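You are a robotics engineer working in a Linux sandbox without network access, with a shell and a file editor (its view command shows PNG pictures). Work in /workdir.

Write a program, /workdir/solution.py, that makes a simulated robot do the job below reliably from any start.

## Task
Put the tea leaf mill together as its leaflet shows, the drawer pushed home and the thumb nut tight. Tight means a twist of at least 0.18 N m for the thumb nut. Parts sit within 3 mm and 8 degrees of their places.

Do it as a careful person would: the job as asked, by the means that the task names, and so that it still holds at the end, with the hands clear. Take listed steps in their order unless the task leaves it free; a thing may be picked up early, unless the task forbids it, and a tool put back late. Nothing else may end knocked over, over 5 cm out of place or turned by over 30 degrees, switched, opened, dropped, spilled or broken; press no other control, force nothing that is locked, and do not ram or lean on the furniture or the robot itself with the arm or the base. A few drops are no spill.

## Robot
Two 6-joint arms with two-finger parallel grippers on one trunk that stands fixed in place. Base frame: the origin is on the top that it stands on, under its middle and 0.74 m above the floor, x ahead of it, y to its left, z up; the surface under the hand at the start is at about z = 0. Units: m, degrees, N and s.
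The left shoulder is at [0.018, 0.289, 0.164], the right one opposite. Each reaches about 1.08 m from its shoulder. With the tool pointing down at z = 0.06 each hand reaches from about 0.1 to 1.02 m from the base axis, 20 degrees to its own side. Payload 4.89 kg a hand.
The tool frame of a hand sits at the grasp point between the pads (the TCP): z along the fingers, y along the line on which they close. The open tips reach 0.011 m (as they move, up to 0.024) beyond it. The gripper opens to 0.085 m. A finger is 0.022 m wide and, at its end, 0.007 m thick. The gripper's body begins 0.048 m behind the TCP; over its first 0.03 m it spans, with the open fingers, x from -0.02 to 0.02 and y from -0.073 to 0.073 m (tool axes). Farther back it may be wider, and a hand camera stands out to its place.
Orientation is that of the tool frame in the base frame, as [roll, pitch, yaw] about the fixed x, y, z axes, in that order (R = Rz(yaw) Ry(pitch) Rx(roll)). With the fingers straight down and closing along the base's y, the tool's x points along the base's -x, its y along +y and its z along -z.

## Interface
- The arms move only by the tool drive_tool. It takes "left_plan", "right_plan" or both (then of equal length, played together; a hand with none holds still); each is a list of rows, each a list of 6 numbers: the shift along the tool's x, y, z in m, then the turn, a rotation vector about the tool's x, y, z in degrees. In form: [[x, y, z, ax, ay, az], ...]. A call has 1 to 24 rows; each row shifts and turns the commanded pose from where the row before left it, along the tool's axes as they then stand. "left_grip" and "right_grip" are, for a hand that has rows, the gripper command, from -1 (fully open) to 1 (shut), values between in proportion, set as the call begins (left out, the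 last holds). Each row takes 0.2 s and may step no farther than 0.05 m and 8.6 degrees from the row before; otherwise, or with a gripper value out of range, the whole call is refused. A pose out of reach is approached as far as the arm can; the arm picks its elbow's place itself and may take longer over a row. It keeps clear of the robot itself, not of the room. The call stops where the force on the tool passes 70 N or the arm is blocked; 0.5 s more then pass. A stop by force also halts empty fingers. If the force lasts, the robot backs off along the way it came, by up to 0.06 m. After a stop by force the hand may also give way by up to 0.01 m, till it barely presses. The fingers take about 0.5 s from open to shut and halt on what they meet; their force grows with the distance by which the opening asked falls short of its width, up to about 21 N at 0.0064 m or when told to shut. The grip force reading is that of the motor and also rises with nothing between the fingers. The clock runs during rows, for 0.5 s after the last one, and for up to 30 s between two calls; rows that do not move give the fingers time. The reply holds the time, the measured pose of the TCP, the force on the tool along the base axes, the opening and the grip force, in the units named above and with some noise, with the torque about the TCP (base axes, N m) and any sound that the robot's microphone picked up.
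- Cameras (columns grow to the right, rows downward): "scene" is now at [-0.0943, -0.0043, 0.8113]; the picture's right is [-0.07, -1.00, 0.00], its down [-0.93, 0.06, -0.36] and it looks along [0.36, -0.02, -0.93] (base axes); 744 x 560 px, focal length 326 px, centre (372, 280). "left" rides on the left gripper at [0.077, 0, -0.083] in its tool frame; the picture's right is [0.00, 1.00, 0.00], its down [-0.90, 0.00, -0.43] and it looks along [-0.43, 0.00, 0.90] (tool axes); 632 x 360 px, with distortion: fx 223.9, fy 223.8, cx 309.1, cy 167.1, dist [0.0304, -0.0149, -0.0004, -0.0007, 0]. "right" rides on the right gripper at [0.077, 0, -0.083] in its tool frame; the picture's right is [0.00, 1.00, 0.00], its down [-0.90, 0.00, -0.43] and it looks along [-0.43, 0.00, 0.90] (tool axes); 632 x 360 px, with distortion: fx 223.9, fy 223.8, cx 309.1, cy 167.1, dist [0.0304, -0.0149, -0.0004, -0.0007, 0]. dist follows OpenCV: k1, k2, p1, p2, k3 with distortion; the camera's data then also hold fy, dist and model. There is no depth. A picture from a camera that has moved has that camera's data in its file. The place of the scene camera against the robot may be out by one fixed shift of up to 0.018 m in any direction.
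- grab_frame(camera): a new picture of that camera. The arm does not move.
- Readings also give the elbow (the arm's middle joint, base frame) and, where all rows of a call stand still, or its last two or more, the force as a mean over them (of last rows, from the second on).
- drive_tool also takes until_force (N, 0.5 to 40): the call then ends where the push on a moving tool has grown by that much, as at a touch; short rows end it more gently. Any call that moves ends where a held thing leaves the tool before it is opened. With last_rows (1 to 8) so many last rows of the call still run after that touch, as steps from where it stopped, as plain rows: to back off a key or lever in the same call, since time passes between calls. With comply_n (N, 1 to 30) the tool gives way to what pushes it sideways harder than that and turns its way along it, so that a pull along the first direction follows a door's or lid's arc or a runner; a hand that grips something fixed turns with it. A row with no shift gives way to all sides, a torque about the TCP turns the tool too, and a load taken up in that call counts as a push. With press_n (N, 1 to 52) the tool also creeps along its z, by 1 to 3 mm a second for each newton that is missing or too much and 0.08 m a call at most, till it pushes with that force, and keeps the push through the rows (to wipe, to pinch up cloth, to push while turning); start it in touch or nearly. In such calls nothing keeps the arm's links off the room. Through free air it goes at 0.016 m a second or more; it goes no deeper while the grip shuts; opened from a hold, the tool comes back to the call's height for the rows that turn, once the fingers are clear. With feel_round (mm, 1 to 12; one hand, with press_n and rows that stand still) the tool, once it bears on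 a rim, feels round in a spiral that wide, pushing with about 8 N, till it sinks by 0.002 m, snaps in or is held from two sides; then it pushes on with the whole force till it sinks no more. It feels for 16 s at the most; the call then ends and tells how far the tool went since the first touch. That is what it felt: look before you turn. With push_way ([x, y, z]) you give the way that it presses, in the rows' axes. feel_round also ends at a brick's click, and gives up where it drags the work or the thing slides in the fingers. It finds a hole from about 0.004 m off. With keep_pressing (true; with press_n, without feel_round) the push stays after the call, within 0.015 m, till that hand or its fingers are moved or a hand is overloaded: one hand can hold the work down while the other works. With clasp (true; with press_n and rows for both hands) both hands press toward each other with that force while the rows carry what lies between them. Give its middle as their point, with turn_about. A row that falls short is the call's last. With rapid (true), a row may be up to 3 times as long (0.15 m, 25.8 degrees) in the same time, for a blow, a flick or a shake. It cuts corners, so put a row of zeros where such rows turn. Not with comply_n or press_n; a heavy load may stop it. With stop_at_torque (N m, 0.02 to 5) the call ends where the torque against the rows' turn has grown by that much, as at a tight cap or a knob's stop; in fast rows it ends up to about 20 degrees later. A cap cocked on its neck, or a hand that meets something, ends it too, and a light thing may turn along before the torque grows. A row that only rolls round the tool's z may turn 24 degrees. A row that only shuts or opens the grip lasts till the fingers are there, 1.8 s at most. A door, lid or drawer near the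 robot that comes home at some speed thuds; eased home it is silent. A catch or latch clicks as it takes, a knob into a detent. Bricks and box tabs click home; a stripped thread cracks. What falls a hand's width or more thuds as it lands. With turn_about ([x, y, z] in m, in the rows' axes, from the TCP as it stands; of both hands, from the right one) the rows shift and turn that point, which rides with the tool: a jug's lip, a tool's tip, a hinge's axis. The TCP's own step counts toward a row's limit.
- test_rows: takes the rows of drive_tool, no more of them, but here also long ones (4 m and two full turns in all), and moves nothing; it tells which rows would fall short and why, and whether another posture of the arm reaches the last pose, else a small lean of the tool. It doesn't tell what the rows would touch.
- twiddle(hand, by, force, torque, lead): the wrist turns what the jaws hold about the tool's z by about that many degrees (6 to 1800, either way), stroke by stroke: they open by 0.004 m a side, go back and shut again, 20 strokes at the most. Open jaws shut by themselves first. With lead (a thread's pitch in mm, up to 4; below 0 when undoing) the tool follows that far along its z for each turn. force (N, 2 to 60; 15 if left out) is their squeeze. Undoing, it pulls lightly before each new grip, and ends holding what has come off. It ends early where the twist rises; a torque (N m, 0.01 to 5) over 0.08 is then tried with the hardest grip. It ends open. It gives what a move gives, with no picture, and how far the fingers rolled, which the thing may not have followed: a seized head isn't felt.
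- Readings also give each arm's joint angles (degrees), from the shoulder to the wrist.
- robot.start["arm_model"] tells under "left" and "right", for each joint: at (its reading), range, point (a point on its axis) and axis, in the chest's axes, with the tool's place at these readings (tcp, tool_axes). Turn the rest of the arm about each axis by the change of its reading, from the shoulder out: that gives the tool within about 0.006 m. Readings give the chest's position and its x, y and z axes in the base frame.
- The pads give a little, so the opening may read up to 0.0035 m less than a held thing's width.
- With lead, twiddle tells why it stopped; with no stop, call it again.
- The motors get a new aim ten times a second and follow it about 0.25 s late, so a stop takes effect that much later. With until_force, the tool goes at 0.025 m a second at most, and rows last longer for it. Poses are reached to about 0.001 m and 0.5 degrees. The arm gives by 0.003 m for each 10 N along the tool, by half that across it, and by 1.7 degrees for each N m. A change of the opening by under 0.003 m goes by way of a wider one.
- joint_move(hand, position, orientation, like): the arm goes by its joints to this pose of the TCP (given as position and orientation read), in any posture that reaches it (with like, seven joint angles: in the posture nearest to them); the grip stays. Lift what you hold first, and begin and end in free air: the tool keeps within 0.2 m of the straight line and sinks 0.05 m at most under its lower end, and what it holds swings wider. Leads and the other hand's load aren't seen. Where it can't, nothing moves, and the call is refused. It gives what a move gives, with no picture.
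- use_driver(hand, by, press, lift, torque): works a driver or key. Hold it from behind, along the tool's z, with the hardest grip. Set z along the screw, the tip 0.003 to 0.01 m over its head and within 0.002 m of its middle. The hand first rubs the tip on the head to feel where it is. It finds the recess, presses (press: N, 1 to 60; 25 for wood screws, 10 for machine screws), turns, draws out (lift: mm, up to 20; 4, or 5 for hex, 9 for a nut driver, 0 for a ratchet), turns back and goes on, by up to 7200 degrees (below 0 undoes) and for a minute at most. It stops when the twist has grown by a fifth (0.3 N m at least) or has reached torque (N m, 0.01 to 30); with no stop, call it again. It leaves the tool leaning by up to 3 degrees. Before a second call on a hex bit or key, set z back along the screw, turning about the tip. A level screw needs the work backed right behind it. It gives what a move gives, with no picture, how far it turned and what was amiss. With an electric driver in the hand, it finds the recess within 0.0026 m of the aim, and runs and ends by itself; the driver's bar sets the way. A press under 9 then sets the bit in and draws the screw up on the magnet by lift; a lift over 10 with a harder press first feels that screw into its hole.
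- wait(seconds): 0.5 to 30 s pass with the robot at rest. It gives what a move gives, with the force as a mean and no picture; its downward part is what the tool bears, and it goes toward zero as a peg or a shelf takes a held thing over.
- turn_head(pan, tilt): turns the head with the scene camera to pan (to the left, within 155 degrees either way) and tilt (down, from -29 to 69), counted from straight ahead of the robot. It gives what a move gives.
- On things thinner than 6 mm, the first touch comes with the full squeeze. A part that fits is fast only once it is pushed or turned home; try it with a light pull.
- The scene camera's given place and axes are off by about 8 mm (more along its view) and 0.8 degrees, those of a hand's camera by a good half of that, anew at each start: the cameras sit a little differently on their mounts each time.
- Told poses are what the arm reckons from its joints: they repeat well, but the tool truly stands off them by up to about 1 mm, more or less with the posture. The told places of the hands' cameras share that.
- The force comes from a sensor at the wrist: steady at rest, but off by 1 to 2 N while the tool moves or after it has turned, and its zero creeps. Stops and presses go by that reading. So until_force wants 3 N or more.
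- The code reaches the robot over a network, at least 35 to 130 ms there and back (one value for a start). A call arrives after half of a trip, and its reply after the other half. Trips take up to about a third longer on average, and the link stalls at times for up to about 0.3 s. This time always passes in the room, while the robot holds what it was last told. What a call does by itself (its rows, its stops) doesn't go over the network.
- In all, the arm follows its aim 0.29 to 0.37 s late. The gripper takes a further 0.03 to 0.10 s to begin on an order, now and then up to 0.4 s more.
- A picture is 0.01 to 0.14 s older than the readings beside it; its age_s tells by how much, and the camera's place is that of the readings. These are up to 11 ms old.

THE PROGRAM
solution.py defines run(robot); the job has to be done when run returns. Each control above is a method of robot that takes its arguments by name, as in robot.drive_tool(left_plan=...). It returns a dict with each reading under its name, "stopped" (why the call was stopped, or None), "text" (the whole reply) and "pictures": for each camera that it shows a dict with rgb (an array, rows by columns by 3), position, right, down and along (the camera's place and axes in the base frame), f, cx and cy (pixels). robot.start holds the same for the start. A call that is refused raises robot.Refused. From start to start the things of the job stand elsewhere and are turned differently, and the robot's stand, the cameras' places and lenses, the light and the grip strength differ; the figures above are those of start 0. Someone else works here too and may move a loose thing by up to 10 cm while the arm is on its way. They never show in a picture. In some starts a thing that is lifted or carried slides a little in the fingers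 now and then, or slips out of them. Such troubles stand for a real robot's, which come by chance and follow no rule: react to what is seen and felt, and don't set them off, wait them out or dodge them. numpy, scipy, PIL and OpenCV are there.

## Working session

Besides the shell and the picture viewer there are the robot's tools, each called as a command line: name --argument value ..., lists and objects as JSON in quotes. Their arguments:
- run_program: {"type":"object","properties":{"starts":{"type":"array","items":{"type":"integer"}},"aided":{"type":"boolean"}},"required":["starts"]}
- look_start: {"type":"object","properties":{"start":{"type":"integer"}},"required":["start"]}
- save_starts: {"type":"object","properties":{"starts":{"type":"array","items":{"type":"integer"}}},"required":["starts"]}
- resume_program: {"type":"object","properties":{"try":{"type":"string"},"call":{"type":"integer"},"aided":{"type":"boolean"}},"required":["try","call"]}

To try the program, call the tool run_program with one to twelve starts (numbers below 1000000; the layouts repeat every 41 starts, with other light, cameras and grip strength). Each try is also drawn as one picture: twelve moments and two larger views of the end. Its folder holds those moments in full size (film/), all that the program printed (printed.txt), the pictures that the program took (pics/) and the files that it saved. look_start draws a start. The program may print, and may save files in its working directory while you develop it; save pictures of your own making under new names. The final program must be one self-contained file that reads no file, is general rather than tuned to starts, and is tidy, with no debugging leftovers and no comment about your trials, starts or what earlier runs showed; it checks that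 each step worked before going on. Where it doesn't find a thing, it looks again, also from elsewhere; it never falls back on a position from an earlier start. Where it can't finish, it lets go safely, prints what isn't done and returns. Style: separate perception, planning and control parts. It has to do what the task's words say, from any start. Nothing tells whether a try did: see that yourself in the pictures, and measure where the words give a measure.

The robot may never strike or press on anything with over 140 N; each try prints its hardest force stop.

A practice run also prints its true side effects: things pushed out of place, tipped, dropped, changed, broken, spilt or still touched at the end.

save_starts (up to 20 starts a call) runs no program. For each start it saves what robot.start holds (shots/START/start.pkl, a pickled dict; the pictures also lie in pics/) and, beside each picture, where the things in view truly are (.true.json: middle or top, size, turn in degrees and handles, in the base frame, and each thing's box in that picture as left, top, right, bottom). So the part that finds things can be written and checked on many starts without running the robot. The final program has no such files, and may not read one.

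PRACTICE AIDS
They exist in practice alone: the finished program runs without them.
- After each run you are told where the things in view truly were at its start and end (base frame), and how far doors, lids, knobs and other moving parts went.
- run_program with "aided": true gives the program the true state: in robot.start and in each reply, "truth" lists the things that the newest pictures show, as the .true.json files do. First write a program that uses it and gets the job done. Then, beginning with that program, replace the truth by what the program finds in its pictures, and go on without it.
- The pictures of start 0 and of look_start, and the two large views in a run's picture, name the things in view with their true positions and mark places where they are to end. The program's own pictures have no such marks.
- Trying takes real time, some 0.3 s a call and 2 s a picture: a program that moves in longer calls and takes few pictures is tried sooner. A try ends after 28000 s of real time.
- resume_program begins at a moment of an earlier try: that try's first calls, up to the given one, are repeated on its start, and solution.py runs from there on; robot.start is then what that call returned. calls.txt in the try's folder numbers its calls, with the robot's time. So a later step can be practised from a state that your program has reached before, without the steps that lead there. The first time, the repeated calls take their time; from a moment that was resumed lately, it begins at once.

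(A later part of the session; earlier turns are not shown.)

```bash
cd /workdir && sed -n 1,330p src/d_planning.py
```

```text
# =============================================================================
# Planning
#
# A hand's state is [x, y, z, yaw, tilt]: the TCP, and the tool turned from
# straight down. The camera is on the side opposite to the yaw, and a positive
# tilt lowers it. The yaw is not wrapped, so it tells how the wrist is wound.
# =============================================================================


SIDES = ("right", "left")  # the right hand first: the wall hems the left one in
OTHER = {"left": "right", "right": "left"}


def tool_axes(states):
    """The tool's axes, as columns, for an array of states."""
    ahead, side = heading(states[..., 3]), heading(states[..., 3] + 90)
    tilt = np.radians(states[..., 4:5])
    return np.stack([-ahead * np.cos(tilt) - UP * np.sin(tilt), side,
                     ahead * np.sin(tilt) - UP * np.cos(tilt)], axis=-1)


def tool_frame(state):
    return Frame(state[:3], tool_axes(np.asarray(state, float)))


def shifted(state, shift):
    return np.asarray(state, float) + np.r_[shift, 0.0, 0.0]


def between(a, b, step=0.012, turn=4.0):
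    """States on the straight way from a to b, both included."""
    count = max(np.linalg.norm(b[:3] - a[:3]) / step, np.linalg.norm(b[3:] - a[3:]) / turn)
    return np.linspace(a, b, int(np.ceil(count)) + 1)


def segment_distance(points, a, b):
    along = np.sum((points - a) * (b - a), axis=-1, keepdims=True) / np.sum((b - a) ** 2, axis=-1, keepdims=True)
    return np.linalg.norm(points - a - np.clip(along, 0, 1) * (b - a), axis=-1)


def capsule_distances(points, capsules):
    """From each of the points to each of the capsules (end, end, radius), along a new last axis."""
    a, b, radii = map(np.array, zip(*capsules))
    span = np.sum((b - a) ** 2, axis=1)
    along = points @ (b - a).T - np.sum(a * (b - a), axis=1)
    share = np.clip(along / span, 0, 1)
    square = np.sum(points**2, axis=-1, keepdims=True) - 2 * points @ a.T + np.sum(a**2, axis=1)
    return np.sqrt(np.abs(square + share * (share * span - 2 * along))) - radii


def box_distance(points, low, high):
    out = np.maximum(np.asarray(low) - points, points - np.asarray(high))
    return np.linalg.norm(np.maximum(out, 0), axis=-1) + np.minimum(out.max(axis=-1), 0)


def leaflet_distance(points):
    x, y, z = np.moveaxis(points, -1, 0)
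    front = unit(np.array([-LEAFLET_TOP, LEAFLET_LEAN]))
    back = unit(np.array([LEAFLET_TOP, LEAFLET_DEPTH - LEAFLET_LEAN]))
    profile = np.max([front[0] * x + front[1] * z, back[0] * (x - LEAFLET_DEPTH) + back[1] * z,
                      z - LEAFLET_TOP], axis=0)
    beside = np.abs(y) - LEAFLET_HALF_WIDTH
    return np.hypot(np.maximum(profile, 0), np.maximum(beside, 0)) + np.minimum(np.maximum(profile, beside), 0)


def thing_distance(thing, points):
    """From points in a thing's frame to a simple hull of it."""
    if thing is LEAFLET:
        return leaflet_distance(points) - 0.007
    if thing is MILL:
        return np.min([box_distance(points, (-0.066, -0.066, 0), (0.066, 0.066, 0.012)),
                       box_distance(points, (-0.055, -0.055, 0), (0.055, 0.055, 0.078)),
                       segment_distance(points, UP * 0.08, UP * (SPINDLE_TIP - 0.004)) - 0.005], axis=0)
    if thing.round:
        rim = np.hypot(points[..., 0], points[..., 1])
        return box_distance(np.stack([rim, points[..., 2]], axis=-1), (-1, 0), (thing.radius, thing.height))
    return box_distance(points, *thing.bounds)


def hand_balls(opening):
    """Balls [x, y, z, radius] that cover the fingers, the gripper and its camera, in the tool frame."""
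    tip, half = tip_reach(opening), opening / 2
    balls = [(0, 0, z, 0.041) for z in (-0.105, -0.14, -0.175, -0.21)]
    balls += [(-0.038, 0, -0.1, 0.022), (0.055, 0, -0.105, 0.02), (0.084, 0, -0.097, 0.028)]
    for s in (-1, 1):
        balls += [(x, s * (half + 0.0035), tip - z, 0.005) for x in (-0.007, 0.007) for z in (0.005, 0.014)]
        balls += [(0, s * (half + 0.006), tip - 0.028, 0.013), (0, s * (half + 0.008), tip - 0.048, 0.018),
                  (0, s * (0.04 + 0.18 * opening), -0.062, 0.02), (0, s * 0.02, -0.07, 0.022)]
    return np.array(balls)


def load_balls(load):
    """Balls that cover a held part, in the tool frame."""
    part, in_tool = load.part, load.in_tool
    low, high = part.bounds
    if part.round:
        radius = min(part.radius, part.height / 2)
        ring = heading(np.arange(0, 360, 45)) * (part.radius - radius) + part.middle
        return np.c_[in_tool(ring), np.full(len(ring), radius * 1.15)]
    radius = (high - low).min() / 2
    grid = itertools.product(*(np.linspace(a + radius, b - radius, int(np.ceil((b - a) / radius / 1.5 - 0.3)))
                               for a, b in zip(low, high)))
    centres = in_tool(list(grid))
    return np.c_[centres, np.full(len(centres), radius * 1.15)]


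class Linkage:
    """One arm's links, in the elbow-up posture that it starts in."""

    def __init__(self, model, chest):
        self.base, shoulder, _, elbow, wrist, knuckle, _ = np.array(model["point"]) + chest
        tcp, pointing = np.array(model["tcp"]) + chest, np.array(model["tool_axes"])[2]
        inward = unit(shoulder - self.base)
        self.side = np.sign(self.base[1])
        self.upper_offset, self.fore_offset, self.tool_offset = (np.array([shoulder, elbow, knuckle]) - self.base) @ inward
        self.upper = np.linalg.norm(np.cross(elbow - shoulder, inward))
        self.fore = np.linalg.norm(wrist - elbow)
        self.tool = (tcp - knuckle) @ pointing
        self.link = np.linalg.norm(tcp - self.tool * pointing - knuckle)
        self.limits = np.delete(model["range"], 2, axis=0)

    def solve(self, states):
        """The joints' slack (degrees; below 0 out of reach) and the links, as (end, end, radius) by name."""
        axes = tool_axes(states)
        pointing = axes[..., 2]
        corner = states[:, :3] - self.tool * pointing
        out = corner - self.base
        span = np.maximum(np.hypot(out[:, 0], out[:, 1]), 1e-6)
        swing = azimuth(out) + self.side * np.degrees(np.arcsin(np.minimum(self.tool_offset / span, 1)))
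        ahead, inward = heading(swing), heading(swing - 90 * self.side)
        link = unit(np.cross(inward, pointing)) * self.side
        knuckle = corner - self.link * link
        reach, rise = np.sum((knuckle - self.base) * ahead, axis=1), knuckle[:, 2] - self.base[2]
        far = np.hypot(reach, rise)
        bend = np.arccos(np.clip((far**2 - self.upper**2 - self.fore**2) / (2 * self.upper * self.fore), -1, 1))
        lean = np.arctan2(reach, rise) - np.arctan2(self.fore * np.sin(bend), self.upper + self.fore * np.cos(bend))
        nod = lean + bend + np.arctan2(link[:, 2], np.sum(link * ahead, axis=1))
        splay = np.degrees(np.arccos(np.clip(np.sum(inward * pointing, axis=1), -1, 1)))
        roll = np.degrees(np.arctan2(np.sum(link * axes[..., 1], axis=1), np.sum(link * -axes[..., 0], axis=1)))
        roll = states[:, 3] - swing + wrap(-roll - states[:, 3] + swing)
        joints = np.c_[-self.side * swing, np.degrees(np.c_[lean, bend, nod]), splay, self.side * roll]
        slack = np.minimum(joints - self.limits[:, 0], self.limits[:, 1] - joints).min(axis=1)
        slack = np.min([slack, np.degrees(bend) - 8, 58 - np.abs(splay - 90),
                        (span - self.tool_offset - 0.025) * 1000], axis=0)
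        shoulder = self.base + self.upper_offset * inward
        elbow = shoulder + self.upper * (ahead * np.sin(lean)[:, None] + UP * np.cos(lean)[:, None])
        step = (self.upper_offset - self.fore_offset) * inward
        wrist = knuckle - (self.tool_offset - self.fore_offset) * inward
        base = np.broadcast_to(self.base, shoulder.shape)
        links = {"base": (base * (1, 1, 0), base + 0.02 * UP, 0.063),
                 "shoulder": (base + 0.038 * inward, shoulder + 0.02 * inward, 0.06),
                 "upper arm": (shoulder, elbow, 0.051),
                 "bulge": (elbow + 0.17 * (shoulder - elbow), elbow + 0.15 * (shoulder - elbow), 0.075),
                 "elbow": (elbow + 0.01 * inward, elbow - step + 0.012 * inward, 0.057),
                 "forearm": (elbow - step, wrist, 0.04),
                 "wrist": (wrist - 0.02 * inward, knuckle, 0.041),
                 "knuckle": (knuckle - 0.01 * link, corner + 0.01 * link, 0.041),
                 "hand": (corner - 0.02 * pointing, corner + 0.13 * pointing, 0.041)}
        return slack, links

    def swing(self, state):
        """The azimuth of the arm's plane, which is the yaw with the wrist at its middle."""
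        out = state[:3] - self.tool * tool_axes(state)[:, 2] - self.base
        lead = np.degrees(np.arcsin(min(self.tool_offset / max(np.hypot(*out[:2]), 1e-6), 1)))
        return azimuth(out) + self.side * lead

    def unwound(self, state):
        """The same pose, with the yaw at which the wrist is within half a turn of its middle."""
        state = np.array(state, float)
        swing = self.swing(state)
        state[3] = swing + wrap(state[3] - swing)
        return state


MAST = [(np.array(a), np.array(b), radius) for a, b, radius in (
    ((0.0, 0, 0.0), (0.0, 0, 0.035), 0.056),
    ((0.035, 0, 0.08), (-0.1, 0, 0.085), 0.037),
    ((-0.01, 0, 0.1), (-0.13, 0, 0.8), 0.018),
    ((-0.11, -0.05, 0.84), (-0.11, 0.05, 0.84), 0.08))]


def arm_capsules(linkage, state):
    """An arm with its hand, as (end, end, radius)."""
    hand = tool_frame(state)
    return [(a[0], b[0], radius) for a, b, radius in linkage.solve(state[None])[1].values()] + [
        (*hand([(0, -0.04, -0.05), (0, 0.04, -0.05)]), 0.04),
        (*hand([(0, -0.04, -0.01), (0, 0.04, -0.01)]), 0.025),
        (*hand([(0, 0, -0.1), (0.084, 0, -0.097)]), 0.03)]


class Space:
    """The room for one hand's moves, with the other arm standing still.

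    Gaps are what is left beyond the margins, so any gap of 0 or more will do.
    """

    HAND_MARGIN, LINK_MARGIN = 0.035, 0.04  # from the arms, as the robot itself keeps them
    ROOM_MARGIN = 0.012
    CRUISE_MARGIN, CLOSE_MARGIN = 0.02, 0.003

    def __init__(self, world, linkage, opening, load=None, other_arm=()):
        self.world, self.linkage, self.other_arm = world, linkage, other_arm
        self.balls = hand_balls(opening)
        self.bare = len(self.balls)
        if load is not None:
            self.balls = np.vstack([self.balls, load_balls(load)])

    def gaps(self, states, close=False, touching=()):
        """The least gap at each state; close work may go low, and among the things it is touching."""
        return self.all_gaps(states, close, touching).min(axis=1)

    def all_gaps(self, states, close=False, touching=()):
        """A row for each state, a column for each obstacle."""
        states = np.atleast_2d(states)
        slack, links = self.linkage.solve(states)
        hand = states[:, None, :3] + np.einsum("nij,bj->nbi", tool_axes(states), self.balls[:, :3])
        points, radii = [hand], [self.balls[:, 3]]
        for name, count in (("hand", 2), ("knuckle", 4), ("wrist", 4), ("forearm", 10),
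                            ("elbow", 4), ("bulge", 1), ("upper arm", 10), ("shoulder", 4)):
            a, b, radius = links[name]
            points.append(np.linspace(a, b, count, axis=1))
            radii.append(np.full(count, radius))
        points, radii = np.concatenate(points, axis=1), np.concatenate(radii)
        held, outer = len(self.balls), len(self.balls) + 6
        apart = np.full(len(radii), self.LINK_MARGIN)
        apart[:held], apart[self.bare:held] = self.HAND_MARGIN, self.CLOSE_MARGIN
        apart += self.world.caution

        def least(distances, margins):
            return (distances - (radii + margins)[:distances.shape[1]]).min(axis=1)

        gaps = [(slack - 3) / 300, least(self.world.wall - points[..., 1], self.ROOM_MARGIN)]
        gaps.append(least(capsule_distances(points, MAST).min(axis=2), self.ROOM_MARGIN + self.world.caution))
        if self.other_arm:
            gaps.append(least(capsule_distances(points, self.other_arm).min(axis=2), apart))
        for name, count in (("base", outer), ("shoulder", outer), ("upper arm", outer), ("bulge", held),
                            ("forearm", self.bare)):
            a, b, radius = links[name]
            gaps.append(least(segment_distance(points[:, :count], a[:, None], b[:, None]) - radius, apart))
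        gaps.append(least(hand[:, :7, 2], 0.008) if close else least(hand[..., 2], self.world.floor))
        for thing, place in self.world.everything().items():
            if thing not in touching:
                reach = points if thing in (MILL, LEAFLET) else hand
                gaps.append(least(thing_distance(thing, place.local(reach)),
                                  self.CLOSE_MARGIN if close else self.CRUISE_MARGIN))
        return np.transpose(gaps)

    def route(self, start, goal):
        """The corners of a clear way from start to goal, or None. Only by its ends is it as near to things as they are."""
        ends = np.array([start, goal])
        end_gaps = self.all_gaps(ends)

        def free(states):
            away = np.linalg.norm((states[:, None] - ends)[..., :2], axis=2)
            bars = (end_gaps + 0.25 * np.maximum(away - 0.06, 0)[..., None]).min(axis=1)
            return (self.all_gaps(states) >= np.minimum(bars, 0) - 0.001).all(axis=1)

        def clear(a, b):
            return free(between(a, b)).all()

        if self.gaps(goal, close=True, touching=(MILL, *STEPS))[0] < -0.004:
            return None
        if clear(start, goal):
            return [goal]
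        stops = np.vstack([ends, *(some[free(some)][:50] for some in self._stops(start, goal))])
        apart = stops[:, None] - stops
        costs = (np.linalg.norm(apart[..., :3], axis=2) + np.linalg.norm(apart[..., 3:], axis=2) / 400) ** 1.5 + 0.03
        passed = set()
        for _ in range(150):
            before = dijkstra(costs, indices=1, return_predecessors=True)[1]
            path = [0]
            while before[path[-1]] >= 0:
                path.append(before[path[-1]])
            for leg in set(zip(path, path[1:])) - passed:
                if clear(*stops[list(leg)]):
                    passed.add(leg)
                else:
                    costs[leg] = costs[leg[::-1]] = np.inf
            if passed.issuperset(zip(path, path[1:])):
                return self._shorten(stops[path], clear) if len(path) > 1 else None
        return None

    @staticmethod
    def _stops(start, goal):
        """Some lots of states that a way might go by."""
        random = np.random.default_rng(0)
        yield np.array([np.r_[end[:2], max(end[2], z), end[3], tilt]
                        for end in (start, goal) for z in (0, 0.25, 0.32) for tilt in (end[4], 0)])
        for end in (start, goal):
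            yield end + random.normal(0, (0.07, 0.07, 0.05, 25, 12), (150, 5))
        low, high = sorted((start[3], goal[3]))
        for reach in (0.3, 0.6):
            yield random.uniform((0.15, -reach, 0.22, low - 25, 0), (0.2 + reach, reach, 0.2 + reach / 2, high + 25, 0), (150, 5))

    @staticmethod
    def _shorten(way, clear):
        corners, at = [], 0
        while at < len(way) - 1:
            at = next((k for k in range(len(way) - 1, at + 1, -1) if clear(way[at], way[k])), at + 1)
            corners.append(way[at])
        return corners


CAMERA_IN_TOOL = np.array([0.077, 0.0, -0.083])
CLEAR_SIGHT = 19.0  # the angle from the tool's z at which the camera looks past the fingers, with room all round
ALL_YAWS = np.arange(0, 360, 15.0)
STROKE = 150.0  # how far to either side of its middle the wrist turns the nut
PERCH = 0.225  # the height of the TCP from which it looks before it goes down


def viewing_state(target, yaw, slant, distance):
    """The camera looks at the target in the yaw's direction, slanting from straight down; backward if below 0."""
    camera = target - distance * tool_frame([0, 0, 0, yaw, slant]).R[:, 2]
    tilt = slant - CLEAR_SIGHT
    return np.r_[camera - tool_frame([0, 0, 0, yaw, tilt])(CAMERA_IN_TOOL), yaw, tilt]


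def holding_state(hold, place, yaw, tilt):
    """The state that puts the pads on the hold. Tilted pads meet it near their lowest corner."""
    across, _, pointing = tool_frame([0, 0, 0, yaw, tilt]).R.T
    tip = place(hold.point) - 0.0066 * np.clip(tilt / 30, -1, 1) * across * (1, 1, 0) + 0.011 * abs(across[2]) * UP
    return np.r_[tip - tip_reach(hold.width) * pointing, yaw, tilt]


def placing_state(load, goal, yaw=None):
    """The state that stands a held part at the goal. A round part gets the yaw, another the winding nearest to it."""
    up = load.in_tool.R[:, 2]
    tilt = np.degrees(np.arctan2(-up[0], -up[2]))
```

```bash
cd /workdir && sed -n 330,605p src/d_planning.py
```

```text
    tilt = np.degrees(np.arctan2(-up[0], -up[2]))
    if not load.part.round:
        needed = goal.yaw - (tool_frame([0, 0, 0, 0, tilt]) * load.in_tool).yaw
        yaw = needed if yaw is None else yaw + wrap(needed - yaw)
    return np.r_[goal.p - tool_frame([0, 0, 0, yaw, tilt])(load.in_tool.p), yaw, tilt]


def at_depth(state, mill, y):
    """The state shifted along the drawer's way, till the TCP has this y in the mill's frame."""
    return shifted(state, mill.R[:, 1] * (y - mill.local(state[:3])[1]))


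def drawer_states(load, mill, yaw=None, play=0.001):
    """The held drawer before its slot, this far over the slot's floor, and then as far in as the fingers allow."""
    out = placing_state(load, mill * Frame((0, -0.105, DRAWER.seat[2] + play)), yaw)
    return out, at_depth(out, mill, -0.08)


def pushing_states(mill, yaw, tilt):
    """Shut fingers behind the knob of the half open drawer, and then on the knob with the drawer home."""
    across, _, pointing = tool_frame([0, 0, 0, yaw, tilt]).R.T
    corner = tip_reach(0) * pointing + 0.011 * across * np.sign(across @ mill.R[:, 1])
    return [np.r_[mill((0, y, 0.029)) - corner, yaw, tilt] for y in (KNOB_HOME - 0.053, KNOB_HOME)]


def backed_off(state, distance):
    return shifted(state, -distance * tool_axes(state)[:, 2])


def raised(state, height):
    return np.r_[state[:2], max(state[2], height), state[3:]]


def from_above(way, height=PERCH):
    """The way, led in to from a perch straight over its first state."""
    return [*np.linspace(raised(way[0], height), way[0], 4)[:-1], *way]


def gape(hold):
    """The opening with which the fingers go round a hold."""
    return min(hold.width + 0.024, FULL_OPENING)


def slack_grip(hold):
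    """The opening with which they let go of it."""
    return min(hold.width + 0.016, FULL_OPENING)


@dataclass
class Choice:
    """A way for one hand (states, the first of them reached through free air), and a rest for the other."""

    side: str
    way: np.ndarray
    rest: np.ndarray
    score: float


@dataclass
class Grasp:
    """How a part is to be taken up, and how it will then sit in the hand."""

    choice: Choice
    load: Load


class Planner:
    """Chooses among ways for the hands."""

    ENOUGH = 0.015  # a gap beyond this is no better

    def __init__(self, world, arms):
        self.world = world
        self.arms = arms  # by side: they tell their present state and opening
        self.linkages = {side: arm.linkage for side, arm in arms.items()}

    def imagining(self, moved):
        """A planner for the world with some things elsewhere."""
        return Planner(replace(self.world, places=Places({**self.world.places, **moved})), self.arms)

    def space(self, side, opening, load=None, rest=None):
        other = OTHER[side]
        rest = self.arms[other].state if rest is None else rest
        return Space(self.world, self.linkages[side], opening, load, arm_capsules(self.linkages[other], rest))

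    def rests(self, side):
        """States in which an idle arm may wait, swung to all sides."""
        linkage = self.linkages[side]
        options = []
        for swing in linkage.side * np.array([0, 15, 30, 45, 65, 90, 125, -30, -60]):
            foot = linkage.base * (1, 1, 0) + linkage.tool_offset * heading(swing - 90 * linkage.side)
            options.append([[*(foot + reach * heading(swing) + z * UP), swing, 0] for reach, z in
                            ((0.62, 0.45), (0.48, 0.5), (0.34, 0.45), (0.34, 0.62), (0.26, 0.7))])
        options = np.array(options)
        clear = Space(self.world, linkage, FULL_OPENING).gaps(options.reshape(-1, 5)).reshape(len(options), -1) >= 0
        clear &= (options[..., 0] > -0.25) & (options[..., 0] < 0.72) & (options[..., 1] > -0.8)
        return np.array([states[fine.argmax()] for states, fine in zip(options, clear) if fine.any()])

    def home(self, side, other_states):
        """The first of a hand's rests that leaves room for the other arm in all of these states."""
        rests = self.rests(side)
        gaps = np.min([self.space(side, FULL_OPENING, None, state).gaps(rests) for state in other_states], axis=0)
        return first(rest for rest, gap in zip(rests, gaps) if gap >= 0.01)

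    def moves(self, choice):
        """The legs (side, corners) that bring the idle hand to its rest and the other to the chosen way, or None."""
        side, other = choice.side, OTHER[choice.side]
        go, rest = (side, choice.way[0]), (other, choice.rest)
        passing = between(self.arms[other].state, choice.rest, 0.08, 20)
        homes = [(side, self.home(side, states)) for states in ([choice.rest], passing)]
        homes += [(side, state) for state in self.rests(side)[3:6]]
        for plan in ([rest, go], *([home, rest, go] for home in homes if home[1] is not None)):
            states, legs = {hand: arm.state for hand, arm in self.arms.items()}, []
            for hand, goal in plan:
                if np.abs((goal - states[hand]) * (300, 300, 300, 1, 1)).max() > 1.5 or goal is go[1]:
                    space = self.space(hand, self.arms[hand].opening, self.world.loads.get(hand), states[OTHER[hand]])
                    legs.append((hand, space.route(states[hand], goal)))
                    states[hand] = goal
                    if not legs[-1][1]:
                        break
            else:
                return legs
        return None

    def choose(self, side, ways, opening, load=None, close=True, touching=(), costs=0.0):
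        """The clearest of the ways, less its cost, or None where none is clear."""
        linkage, other = self.linkages[side], OTHER[side]
        ways = np.array(ways, float)
        for way in ways:
            way[:, 3] += linkage.unwound(way[0])[3] - way[0, 3]
        costs = costs + 1e-5 * np.abs(ways[:, 0, 3] - self.arms[side].state[3])

        def gaps(space):
            return space.gaps(ways.reshape(-1, 5), close, touching).reshape(len(ways), -1).min(axis=1)

        alone = gaps(Space(self.world, linkage, opening, load))
        ways, alone, costs = ways[alone >= 0], alone[alone >= 0], costs[alone >= 0]
        hope = np.max(np.minimum(alone, self.ENOUGH) - costs, initial=-np.inf)
        best, tries, idle = None, 4, self.arms[other].state
        rests = [idle] * bool(idle[2] > 0.4 or other in self.world.loads) + list(self.rests(other))
        for count, rest in enumerate(rests if len(ways) else ()):
            bother = 0.005 + 0.0005 * count if count else 0.0
            bar = best.score if best else -np.inf
            if hope - bother <= bar or not tries:
                break
            space = self.space(side, opening, load, rest)
            together = gaps(space)
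            scores = np.where(together >= 0, np.minimum(alone, np.minimum(together + 0.008, self.ENOUGH)) - costs, -np.inf)
            if scores.max() - bother > bar:
                way, home = ways[scores.argmax()], self.home(side, [rest])
                if home is not None and space.route(home, way[0]):
                    best = Choice(side, way, rest, scores.max() - bother)
                else:
                    tries -= 1
        return best

    def viewing(self, side, target, bearing, slant, distance):
        """A state from which the camera looks at the target, as near to this bearing and slant as may be."""
        changes = list(itertools.product(np.arange(-180, 180, 20), (0, 12), (0, 0.06, 0.14), (0, 180)))
        ways = [[viewing_state(target, bearing + turn + about, (slant - steeper) * (-1 if about else 1), distance + back)]
                for turn, steeper, back, about in changes]
        costs = np.abs(changes) @ (4e-4, 6e-4, 0.1, 1e-5)
        return self.choose(side, ways, self.arms[side].opening, self.world.loads.get(side), close=False, costs=costs)

    def grasps(self, side, part, for_fitting):
        """Clear grasps of a part where it stands, the best liked first."""
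        place = self.world.places[part]
        for hold in part.holds if for_fitting else part.spare_holds:
            for tilt, yaws in itertools.product(hold.tilts, [[place.yaw + yaw] for yaw in hold.yaws] or [ALL_YAWS]):
                grips = [holding_state(hold, place, yaw, tilt) for yaw in yaws]
                ways = [from_above([backed_off(grip, back) for back in (0.07, 0.045, 0.02, 0)], height)
                        for height in (PERCH, 0.14) for grip in grips]
                choice = self.choose(side, ways, gape(hold), touching=(part,), costs=np.repeat((0, 0.01), len(grips)))
                if choice:
                    yield Grasp(choice, Load(part, hold, tool_frame(choice.way[-1]).inverse() * place, for_fitting))

    def fitting(self, side, load):
        """The way that brings a held part to its seat."""
        part, seat = load.part, self.world.seat(load.part)
        if part is DRAWER:
            out, inside = drawer_states(load, self.world.places[MILL])
            ways = [from_above([out, inside, *pushing_states(self.world.places[MILL], *out[3:])])]
        elif part is NUT:
            middle = self.linkages[side].swing(placing_state(load, seat, 0))
            ways = [from_above([placing_state(load, seat, middle + roll) for roll in np.linspace(STROKE, -STROKE, 11)])]
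        else:
            states = [placing_state(load, seat, yaw) for yaw in (ALL_YAWS if part.round else [None])]
            ways = [from_above([state], state[2] + SPINDLE_TIP + 0.03 - part.seat[2]) for state in states]
        return self.choose(side, ways, slack_grip(load.hold), load, touching=(MILL, part, *self.world.fitted))

    def pushing(self):
        """A way that pushes the drawer home."""
        mill = self.world.places[MILL]
        ways = [from_above(pushing_states(mill, mill.yaw + yaw, tilt)) for yaw, tilt in ((90, 0), (-90, -32), (-90, -42))]
        return first(self.choose(side, ways, 0.0, touching=(MILL, *self.world.fitted)) for side in SIDES)

    def direct(self, part):
        """A grasp from which the part can be fitted, or None."""
        return first(grasp for side in SIDES for grasp in self.grasps(side, part, True) if self.fitting(side, grasp.load))

    def fittable(self, part):
        """Whether there is room at the mill to fit the part, wherever it comes from."""
        return any(self.fitting(side, Load(part, hold, tool_frame(holding_state(hold, Frame(), yaw, tilt)).inverse()))
                   for side in SIDES for hold in part.holds for tilt in hold.tilts for yaw in hold.yaws or (0,))

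    def free_spots(self, part):
        """Places on the table with room round them, those near the part and the middle first."""
        spots = np.array(list(itertools.product(np.arange(0.16, 0.5, 0.035), np.arange(-0.35, 0.36, 0.035), [0.01])))
        room = [thing_distance(thing, place.local(spots)) for thing, place in self.world.places.items()
                if thing is not part]
        room += [np.linalg.norm((spots - linkage.base)[:, :2], axis=1) - 0.22 for linkage in self.linkages.values()]
        spots = spots[np.min(room, axis=0) > part.radius + 0.035] * (1, 1, 0)
        last = self.world.last_seen[part]
        far = np.linalg.norm(spots - last.p, axis=1) + 0.7 * np.linalg.norm(spots - (0.3, 0, 0), axis=1)
        return [Frame.upright(*point, last.yaw + turn) * Frame(-part.middle * (1, 1, 0))
                for point in spots[np.argsort(far)][:25]
                for turn in ((0,) if part.round else (0, 45, -45, 90, -90, 135, -135, 180))]

    def setting_down(self, side, load, spot):
        ways = [from_above([placing_state(load, spot, yaw)]) for yaw in (ALL_YAWS if load.part.round else [None])]
        return self.choose(side, ways, slack_grip(load.hold), load, touching=(load.part,))

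    def handy(self, part, spot):
        """Whether the part could be fitted from this spot, with room to spare."""
        grasp = self.imagining({part: spot}).direct(part)
        return grasp is not None and grasp.choice.score > 0.004

    def parking(self, side, load):
        """A way to set a held part down, if possible where it is handy."""
        options = ((spot, self.setting_down(side, load, spot)) for spot in self.free_spots(load.part))
        anywhere = None
        for spot, choice in options:
            if choice and self.handy(load.part, spot):
                return choice
            anywhere = anywhere or choice
        return anywhere

    def relay(self, part):
        """A grasp that takes the part from an awkward place to a handy one, or None."""
        grasps = [grasp for side in SIDES for grasp in itertools.islice(self.grasps(side, part, False), 3)]
        grasps.sort(key=lambda grasp: (grasp.choice.side != SIDES[0]) * 0.01 - min(grasp.choice.score, 0.008))
        for spot in self.free_spots(part) if grasps else ():
            grasp = first(grasp for grasp in grasps if self.setting_down(grasp.choice.side, grasp.load, spot))
            if grasp and self.handy(part, spot):
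                return grasp
        return None

    def mill_move(self, parts):
        """The way that turns the mill by its spindle, and shifts it a little if need be, till these parts can be fitted."""
        mill, hold = self.world.places[MILL], MILL.holds[0]
        shifts = [np.zeros(3), *(heading(np.arange(0, 360, 45)) * 0.035)]
        moves = sorted(itertools.product((0, 25, -25, 50, -50, 80, -80, 110, -110, 145, -145, 180, -180), shifts),
                       key=lambda move: abs(move[0]) + 2000 * np.linalg.norm(move[1]))
        for turn, shift in moves[1:] if HOPPER not in self.world.fitted else ():
            steps = np.linspace(0, 1, 3 + abs(turn) // 12)
            places = [Frame.upright(*(mill.p + shift * k), mill.yaw + turn * k) for k in steps]
            there = self.imagining({MILL: places[-1]})
            if not self._mill_passes(places) or not all(there.fittable(part) for part in parts):
                continue
            ways = []
            for yaw in ALL_YAWS:
                grips = [holding_state(hold, place, yaw + turn * k, 0) for place, k in zip(places, steps)]
                ways.append([raised(grips[0], PERCH), *grips, raised(grips[-1], PERCH)])
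            choice = first(self.choose(side, ways, gape(hold), touching=(MILL, *self.world.fitted)) for side in SIDES)
            if choice:
                return choice
        return None

    def _mill_passes(self, places):
        corners = np.array(square(0.066, 0.012))
        outline = np.concatenate([np.linspace(a, b, 12) for a, b in zip(corners, np.roll(corners, 1, axis=0))])
        points = np.array([place(outline) for place in places])
        gaps = [thing_distance(thing, place.local(points)) for thing, place in self.world.places.items()
                if thing is not MILL]
        gaps = np.min([*gaps, capsule_distances(points, MAST).min(axis=2)], axis=(0, 2))
        return gaps.min() >= min(0.008, gaps[0] - 0.001)
```

```bash
cd /workdir && cat src/e_control.py src/f_job.py
```

```text
# =============================================================================
# Control
# =============================================================================


class Link:
    """Calls the robot and keeps its newest readings."""

    def __init__(self, robot):
        self.robot, self.readings = robot, robot.start

    def call(self, control, **arguments):
        self.readings = getattr(self.robot, control)(**arguments)
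        return self.readings


class Arm:
    """Moves one hand along straight ways, by touch where asked."""

    MAX_ROWS = 24
    LAST_STEP = 0.002  # a short last row ends a move calmly and exactly
    STILL = [0.0] * 6

    def __init__(self, link, side, linkage):
        self.link, self.side, self.linkage = link, side, linkage

    def reading(self, name):
        return self.link.readings[f"{self.side}_{name}"]

    @property
    def opening(self):
        return self.reading("opening")

    @property
    def frame(self):
        return Frame(self.reading("position"),
                     Rotation.from_euler("xyz", self.reading("orientation"), degrees=True).as_matrix())

    @property
    def state(self):
        frame = self.frame
        yaw = azimuth(frame.R[:, 1]) - 90
        tilt = np.degrees(np.arctan2(frame.R[:, 2] @ heading(yaw), -frame.R[2, 2]))
        return self.linkage.unwound([*frame.p, yaw, tilt])

    def drive(self, rows, **options):
        """Returns why it was stopped or fell short, or None."""
        if "grip" in options:
            options[f"{self.side}_grip"] = options.pop("grip")
        reply = self.link.call("drive_tool", **{f"{self.side}_plan": rows}, **options)
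        return reply["stopped"] or ("the arm fell short" if "out of reach" in reply["text"] else None)

    def go(self, goals, step, **options):
        """Goes through the states in straight lines. Returns why it did not get there, or None."""
        way = np.array([self.state, *goals], float)
        states = np.vstack([way[0], *(between(a, b, step, turn=8.0)[1:] for a, b in zip(way, way[1:]))])
        last = states[max(len(states) - 2, 0)] - way[-1]
        length = max(np.linalg.norm(last[:3]), np.linalg.norm(last[3:]) / 400)
        if length > 1.5 * self.LAST_STEP:
            states = np.insert(states, -1, way[-1] + last * self.LAST_STEP / length, axis=0)
        for start in range(1, len(states), self.MAX_ROWS):
            frames = [self.frame, *map(tool_frame, states[start:start + self.MAX_ROWS])]
            steps = [a.inverse() * b for a, b in zip(frames, frames[1:])]
            rows = [[*map(float, s.p), *map(float, Rotation.from_matrix(s.R).as_rotvec(degrees=True))] for s in steps]
            if not options and "fall short" in self.link.robot.test_rows(**{f"{self.side}_plan": rows})["text"]:
                return "the arm would fall short"
            stopped = self.drive(rows, **options)
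            if stopped:
                return stopped
        return None

    def move(self, *goals, step=0.025):
        """Goes through the states in free air."""
        stopped = self.go(goals, step)
        expect(not stopped, stopped)

    def feel(self, *goals, force=5.0, **options):
        """Goes slowly through the states till it meets something; tells whether it did."""
        return bool(self.go(goals, 0.005, until_force=force, **options))

    def roll(self, yaw, lead=0.0, **options):
        """Turns the tool about its own axis to this yaw, as on a thread of this lead. Returns why it was stopped, or None."""
        turn = float(self.state[3] - yaw)
        count = int(abs(turn) // 20) + 1
        return self.drive([[0.0, 0.0, lead * turn / 360, 0.0, 0.0, 0.0], *[[0.0] * 5 + [turn / count]] * count], **options)

    def feel_round(self):
        """Feels round for the way down, with a light push."""
        self.drive([self.STILL] * 2, press_n=8, feel_round=3, push_way=[*map(float, -self.frame.R[2])])

    def grips(self, hold):
        """Whether the shut fingers stand as far apart as they should."""
        return abs(self.opening + 0.0005 - hold.width) < 0.0032

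    def holds(self, hold):
        """Whether there is still something between them."""
        return self.opening > 0.3 * hold.width

    def open(self, opening=FULL_OPENING):
        command = float(np.interp(opening, [0.0, 0.0177, 0.0297, 0.0423, 0.0552, 0.0683, 0.085],
                                  [1.0, 0.6, 0.3, 0.0, -0.3, -0.6, -1.0]))
        self.drive([self.STILL] * 2, grip=command)

    def shut(self):
        self.drive([self.STILL] * 3, grip=1.0)


class Hands:
    """Brings the two hands about the room, each out of the other's way."""

    def __init__(self, link, world):
        model, chest = link.readings["arm_model"], np.array(link.readings["chest position"])
        self.world = world
        self.arms = {side: Arm(link, side, Linkage(model[side], chest)) for side in SIDES}
        self.planner = Planner(world, self.arms)

    def space(self, side):
        return self.planner.space(side, self.arms[side].opening, self.world.loads.get(side))

    def follow(self, side, corners):
        for corner in corners:
            self.arms[side].move(corner, step=0.025 if side in self.world.loads else 0.04)

    def travel(self, side, goal):
        """Goes to the state by a clear way; tells whether there was one."""
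        corners = self.space(side).route(self.arms[side].state, self.arms[side].linkage.unwound(goal))
        self.follow(side, corners or ())
        return bool(corners)

    def reach(self, choice):
        """Clears the other arm away and goes to the first state of the chosen way. Returns the arm."""
        for side, corners in expect(self.planner.moves(choice), "there is no clear way"):
            self.follow(side, corners)
        return self.arms[choice.side]

    def check_way(self, side, states, touching):
        """That a way, from where the hand is, is still clear."""
        way = [self.arms[side].state, *states]
        states = np.vstack([between(a, b) for a, b in zip(way, way[1:])])
        expect(self.space(side).gaps(states, True, touching).min() > -0.003, "something is in the way")


class Eyes:
    """Takes pictures with the hands' cameras and keeps the world up to date with them."""

    def __init__(self, link, hands, world):
        self.link, self.hands, self.world = link, hands, world
        self.cameras = {side: arm.frame.inverse() * camera_frame(link.readings["pictures"][side])
                        for side, arm in hands.arms.items()}
        self.mounts = dict.fromkeys(SIDES)  # how each camera truly sits against that, once it is known

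    def view(self, side):
        arm, other = self.hands.arms[side], self.hands.arms[OTHER[side]]
        capsules = [*MAST, *arm_capsules(arm.linkage, arm.state)[:6], *arm_capsules(other.linkage, other.state)]
        picture = self.link.robot.grab_frame(camera=side)["pictures"][side]
        return View(picture, arm.frame, arm.opening, self.cameras[side], capsules, self.mounts[side])

    def look(self, side):
        """Takes in a new view and returns it, with the things that it shows."""
        view, load = self.view(side), self.world.loads.get(side)
        return view, take_in(self.world, view, [follow_load(view, load, bodies_of(self.world))] if load else [])

    def see(self, side, thing, within=0.012, may_hide=False):
        """Looks for a thing that should be in view, and insists that it is still much where it was."""
        before = self.world.places[thing]
        _, shown = self.look(side)
        if thing not in shown and not may_hide:
            self.world.places.pop(thing, None)
        change = before.inverse() * self.world.places[thing]
        expect(np.linalg.norm(change.p[:2]) < within and (thing.round or abs(change.yaw) < 6), f"the {thing.name} has moved")

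    def look_from(self, target, bearing, slant, distance, sides=None):
        """Like look, from a state as near to this as may be; if possible with the hand that is at work."""
        arms = self.hands.arms
        sides = sides or sorted(SIDES, key=lambda side: (not self.mounts[side], arms[side].state[2] > 0.4))
        choice = first(self.hands.planner.viewing(side, target, bearing, slant, distance) for side in sides)
        if choice is None:
            return None, {}
        self.hands.reach(choice)
        return self.look(choice.side)

    def survey(self):
        """Finds the table, the wall, the leaflet and the things of the job from high above."""
        world, arms = self.world, self.hands.arms
        extent = max(max(a[1], b[1]) + radius for a, b, radius in arm_capsules(arms["left"].linkage, arms["left"].state))
        world.wall = max(world.wall, extent + 0.015)
        for arm in arms.values():
            arm.move(raised(arm.state, 0.44), step=0.04)
        views = []
        for (x, tilt), side in itertools.product(((0.38, 20), (0.335, -20)), reversed(SIDES)):
            if self.hands.travel(side, [x, 0.25 * arms[side].linkage.side, 0.49, 0, tilt]):
                views.append(self.view(side))
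        bounds = np.array([view.table_bounds() for view in expect(views, "no lookout can be reached")])
        world.table = np.array([bounds[:, 0].min(axis=0), bounds[:, 1].max(axis=0)])
        world.wall = max(world.wall, np.median(bounds[:, 1, 1]) + 0.005)
        world.put(LEAFLET, expect(find_leaflet(views), "the leaflet is not to be seen"))
        for view in views:
            take_in(world, view)

    def seek(self, thing):
        """Looks for a thing from all sides of where it was last seen, and then all over the table."""
        last = self.world.last_seen.get(thing)
        lookouts = [(last.p, bearing, 20, 0.36) for bearing in (0, 120, -120)] if last else []
        lookouts += [(np.array([x, y, 0]), azimuth(np.array([x - 0.25, y])), 15, 0.42)
                     for x in (0.3, 0.08, 0.6) for y in (0, -0.35, 0.35)]
        expect(any(thing in self.look_from(*lookout)[1] for lookout in lookouts), f"the {thing.name} is not to be found")

    def calibrate(self, side):
        """Finds how a camera truly sits, from views of the mill across its four corners."""
        mill, views = self.world.places[MILL], []
        bearing = mill.yaw % 90 - 45
        for turn, slant, distance in ((0, 0, 0.27), (90, 50, 0.3), (0, -25, 0.28), (-90, 50, 0.3)):
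            view, shown = self.look_from(mill((0, 0, 0.08)), bearing + turn, slant, distance, [side])
            if MILL in shown:
                expect(np.linalg.norm(shown[MILL].place.p - mill.p) < 0.035, "the mill has moved")
                views.append(view)
        self.mounts[side] = expect(len(views) >= 3 and calibrate(self.world, views), "the views of the mill do not agree")
        return views

    def find_front(self, views=()):
        """Looks at the mill's sides till it is plain which of them has the slot."""
        world = self.world
        signs = [slot_signs(view, world.places[MILL]) for view in views]
        for turn in (90, 45, 225, 135, 315, 0, 180, 270):
            if front_of(signs) is not None:
                break
            mill = world.places[MILL]
            view, shown = self.look_from(mill((0, 0, 0.06)), mill.yaw + turn, 48, 0.32)
            signs += [slot_signs(view, world.places[MILL])] if MILL in shown else []
        expect(front_of(signs) is not None, "the drawer's slot is not to be seen")
        world.put(MILL, world.places[MILL] * Frame.upright(0, 0, 0, 90 * front_of(signs)))
        world.front_known = True


# =============================================================================
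# The job
# =============================================================================


class Job:
    """Fits the parts one by one. Each step is chosen from what is known at the time, so a setback only costs a step."""

    SETBACKS = 20  # for one part
    CAUTIONS = (0.0, 0.008, 0.0, 0.016)  # by turns, so that a way that has failed is not just tried again
    GIVE = 1.5  # N: the push from the side that a part gives way to as it goes in
    SNUG = 0.1  # N m: the nut has begun to bear
    TIGHT = 0.25  # N m: what the nut needs, and what the wrist's reading may be out by

    def __init__(self, robot):
        self.link, self.world = Link(robot), World()
        self.hands = Hands(self.link, self.world)
        self.eyes = Eyes(self.link, self.hands, self.world)
        self.planner = self.hands.planner
        self.plays = itertools.cycle((0.001, 0.003, -0.001))  # how high over the slot's floor each try holds the drawer

    def do(self):
        """Returns the parts that could not be fitted."""
        for number, part in enumerate(STEPS):
            if not self.persist(lambda: self.fit(part), self.SETBACKS):
                return STEPS[number:]
        return () if self.persist(lambda: self.check(DRAWER), 3) else (DRAWER,)

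    def persist(self, action, tries):
        for self.world.caution in itertools.islice(itertools.cycle(self.CAUTIONS), tries):
            try:
                self.get_clear()
                action()
                return True
            except (Setback, self.link.robot.Refused) as setback:
                print("Setback:", setback)
        return False

    def get_clear(self):
        """Lifts the hands out of the work, and forgets what they no longer hold."""
        for side, arm in self.hands.arms.items():
            load = self.world.loads.get(side)
            if load and not arm.holds(load.hold):
                del self.world.loads[side]
            if arm.state[2] < PERCH - 0.01:
                arm.feel(raised(arm.state, PERCH), force=12)

    def let_go(self):
        """Sets down whatever is still held."""
        for side, load in list(self.world.loads.items()):
            self.park(side, load)

    def fit(self, part):
        for _ in range(15):
            if part in self.world.fitted:
                return self.check(part)
            self.next_step(part)
        raise Setback(f"the {part.name} gets no nearer to its seat")

    def next_step(self, part):
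        world, eyes, planner = self.world, self.eyes, self.planner
        if LEAFLET not in world.places:
            eyes.survey()
        elif MILL not in world.places:
            eyes.seek(MILL)
        elif not eyes.mounts[SIDES[0]]:
            eyes.find_front(eyes.calibrate(SIDES[0]))
        elif not world.front_known:
            eyes.find_front()
        elif world.loads:
            (side, load), = world.loads.items()
            choice = load.for_fitting and not load.spoilt and planner.fitting(side, load)
            if choice:
                (self.slide_in if part is DRAWER else self.put_on)(choice, load)
            else:
                self.park(side, load)
        elif part not in world.places:
            eyes.seek(part)
        elif HOPPER not in world.fitted and not all(map(planner.fittable, self.to_fit)):
            self.turn_mill(expect(planner.mill_move(self.to_fit), "there is no room round the mill"))
        else:
            grasp = expect(planner.direct(part) or planner.relay(part), f"the {part.name} cannot be reached")
            if eyes.mounts[grasp.choice.side]:
                self.take(grasp.choice, grasp.load)
            else:
                eyes.calibrate(grasp.choice.side)

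    @property
    def to_fit(self):
        return [part for part in STEPS if part not in self.world.fitted]

    def take(self, choice, load):
        """Takes a part up from the table."""
        world, part, hold, side = self.world, load.part, load.hold, choice.side
        arm = self.hands.reach(choice)
        arm.open(gape(hold))
        planned, (yaw, tilt) = world.places[part], choice.way[-1][3:]
        try:
            for backs in ((0.07, 0.05), (0.0,)):
                self.eyes.see(side, part)
                place = world.places[part]
                grip = holding_state(hold, place, yaw + bool(hold.yaws) * wrap(place.yaw - planned.yaw), tilt)
                self.hands.check_way(side, [backed_off(grip, back) for back in (*backs, 0)], [part])
                met = arm.feel(*(backed_off(grip, back) for back in backs))
                expect(not met, f"the fingers met something over the {part.name}")
            arm.shut()
            if not arm.grips(hold):
                arm.open(gape(hold))
                raise Setback(f"the fingers missed the {part.name}")
        except Setback:
            arm.feel(backed_off(arm.state, max(0.08 - arm.state[2], 0)), force=12)
            raise
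        stood, centred = arm.frame.inverse() * place, tool_frame(grip).inverse() * place
        load.taken = Frame((stood.p[0], centred.p[1], stood.p[2]), centred.R)
        world.loads[side] = load
        world.places.pop(part, None)
        self.eyes.look(side)
        arm.move(backed_off(grip, 0.07), choice.way[0], step=0.02)

    def release(self, arm, load):
        arm.open(slack_grip(load.hold))
        del self.world.loads[arm.side]

    def park(self, side, load):
        """Stands a held part on the table."""
        world, name = self.world, load.part.name
        choice = expect(self.planner.parking(side, load), f"there is no room for the {name}")
        arm = self.hands.reach(choice)
        spot = tool_frame(choice.way[-1]) * load.in_tool
        self.eyes.look(side)
        down = placing_state(load, spot, choice.way[-1][3])
        self.hands.check_way(side, [down], [])
        arm.feel(shifted(down, -UP * 0.001), force=4)
        world.last_seen[load.part] = Frame.upright(*spot.p[:2], 0, spot.yaw)
        expect(arm.holds(load.hold) and arm.state[2] < down[2] + 0.012, f"the {name} did not get to the table")
        self.release(arm, load)
        world.put(load.part, world.last_seen[load.part])
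        arm.move(choice.way[0])
        self.eyes.look(side)

    def turn_mill(self, choice):
        """Lifts the mill by its spindle just clear of the table, and sets it down turned."""
        world, hold = self.world, MILL.holds[0]
        arm = self.hands.reach(choice)
        arm.open(gape(hold))
        planned = world.places[MILL]
        self.eyes.see(choice.side, MILL)
        mill = world.places[MILL]
        _, grip, *_, goal, perch = (shifted(state, mill.p - planned.p) for state in choice.way)
        expect(not arm.feel(grip), "the fingers met something over the mill")
        start = arm.frame
        try:
            arm.shut()
            expect(arm.grips(hold), "the fingers missed the spindle")
            world.front_known = bool(world.fitted)
            arm.move(shifted(grip, UP * 0.011), step=0.004)
            arm.move(shifted(goal, UP * 0.011), step=0.01)
        finally:
            arm.go([np.r_[arm.state[:2], grip[2] - 0.004, arm.state[3:]]], 0.003)
            moved = arm.frame * start.inverse() * mill
            world.put(MILL, Frame.upright(*moved.p[:2], 0, moved.yaw))
            arm.open(gape(hold))
        arm.move(perch)
        self.eyes.look(choice.side)

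    def line_up(self, arm, goal):
        """Looks and moves in turn, till the hand is at the goal, which follows from the mill and the load as seen."""
        for count in range(5):
            self.eyes.see(arm.side, MILL, may_hide=True)
            state = goal()
            miss = np.abs(state - arm.state)
            if count and miss[:3].max() < 0.002 and miss[3:].max() < 1.5:
                return
            self.hands.check_way(arm.side, [state], [MILL, *self.world.fitted])
            expect(not arm.feel(raised(state, arm.state[2]), state), "the part met something on its way to the mill")
        raise Setback("the part does not come into line with the mill")

    def put_on(self, choice, load):
        """Lowers a held part over the spindle to its seat."""
        world, part = self.world, load.part
        arm = self.hands.reach(choice)
        load.misses += 1

        def state(height):
            return shifted(placing_state(load, world.seat(part), choice.way[0][3]), UP * (height - part.seat[2]))

        def left():
            """How far it has still to go."""
            return arm.state[2] - state(part.seat[2] + part.release)[2]

        self.line_up(arm, lambda: state(SPINDLE_TIP + 0.008))
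        push = 5 if part is NUT else 12
        arm.feel(state(SPINDLE_TIP + 0.004), state(part.seat[2] + part.release - 0.0015), force=push, comply_n=self.GIVE)
        for _ in range(2):
            if arm.holds(load.hold) and left() > 0.002:
                self.eyes.look(arm.side)
            if arm.holds(load.hold) and left() > 0.002:
                arm.feel_round()
            if arm.holds(load.hold) and left() > 0.002:
                arm.feel(shifted(arm.state, -UP * (left() + 0.0015)), force=push, comply_n=self.GIVE)
        if arm.holds(load.hold):
            expect(left() < 0.003, f"the {part.name} does not go down")
            if part is NUT:
                self.tighten(arm, load.hold, choice.way[0][3])
        self.release(arm, load)
        world.fitted += (part,)
        arm.move(raised(arm.state, choice.way[0][2]), step=0.02)

    def tighten(self, arm, hold, yaw):
        """Screws the held nut down in long strokes, each from this yaw, and twists it tight once it bears."""
        again = shifted(holding_state(hold, self.world.seat(NUT), yaw, 0), UP * 0.001)
        for _ in range(15):
            if arm.roll(yaw - 2 * STROKE, THREAD_LEAD, stop_at_torque=self.SNUG):
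                reply = self.link.call("twiddle", hand=arm.side, by=90, force=15, torque=self.TIGHT, lead=1000 * THREAD_LEAD)
                if "torque asked" in (reply["stopped"] or ""):
                    return
            arm.open(slack_grip(hold))
            arm.roll(yaw)
            arm.move(again)
            arm.shut()
            expect(arm.grips(hold), "the thumb nut has come off")
        raise Setback("the thumb nut does not get tight")

    def slide_in(self, choice, load):
        """Slides the held drawer into its slot as far as the fingers allow, and pushes it home."""
        world, play = self.world, next(self.plays)
        arm = self.hands.reach(choice)
        load.misses += 1

        def states():
            return drawer_states(load, world.places[MILL], choice.way[0][3], play)

        self.line_up(arm, lambda: states()[0])
        mill, (out, inside) = world.places[MILL], states()
        first_depth, last_depth = mill.local([out[:3], inside[:3]])[:, 1]
        way = [at_depth(out, mill, first_depth + 0.005), at_depth(out, mill, first_depth + 0.024)]
        try:
            for depth in (first_depth + 0.024, last_depth):
                arm.feel(*way, force=10, comply_n=self.GIVE)
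                self.eyes.see(arm.side, MILL, may_hide=True)
                mill = world.places[MILL]
                expect(arm.holds(load.hold) and mill.local(arm.state[:3])[1] > depth - 0.004, "the drawer does not go in")
                way = [at_depth(arm.state, mill, last_depth)]
        except Setback:
            arm.feel(at_depth(arm.state, world.last_seen[MILL], first_depth - 0.004), force=10)
            raise
        self.release(arm, load)
        world.fitted += (DRAWER,)
        self.push_home(arm, *choice.way[0][3:])

    def push_home(self, arm, yaw, tilt):
        mill = self.world.places[MILL]
        behind, home = pushing_states(mill, yaw + wrap(4 * (mill.yaw - yaw)) / 4, tilt)
        expect(not arm.feel(behind), "the fingers met something before the drawer")
        arm.shut()
        arm.feel(shifted(home, mill.R[:, 1] * 0.002), force=3)
        clear = shifted(arm.state, -mill.R[:, 1] * 0.015)
        arm.move(clear, step=0.01)
        arm.move(raised(clear, PERCH))
        arm.open()

    def check(self, part):
        """Looks whether a fitted part is in its seat; a drawer that stands out is pushed again."""
        world = self.world
        if MILL not in world.places:
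            self.eyes.seek(MILL)
        mill = world.places[MILL]
        view, shown = self.eyes.look_from(world.seat(part)(part.middle), mill.yaw + 90, 35, 0.24)
        expect(MILL in shown, "the mill is not where it was")
        body, off = seat_check(view, world, part)


def run(robot):
    job = Job(robot)
    undone = job.do()
    if undone:
        job.persist(job.let_go, 3)
        print("Not done:", ", ".join(part.name for part in undone))
```

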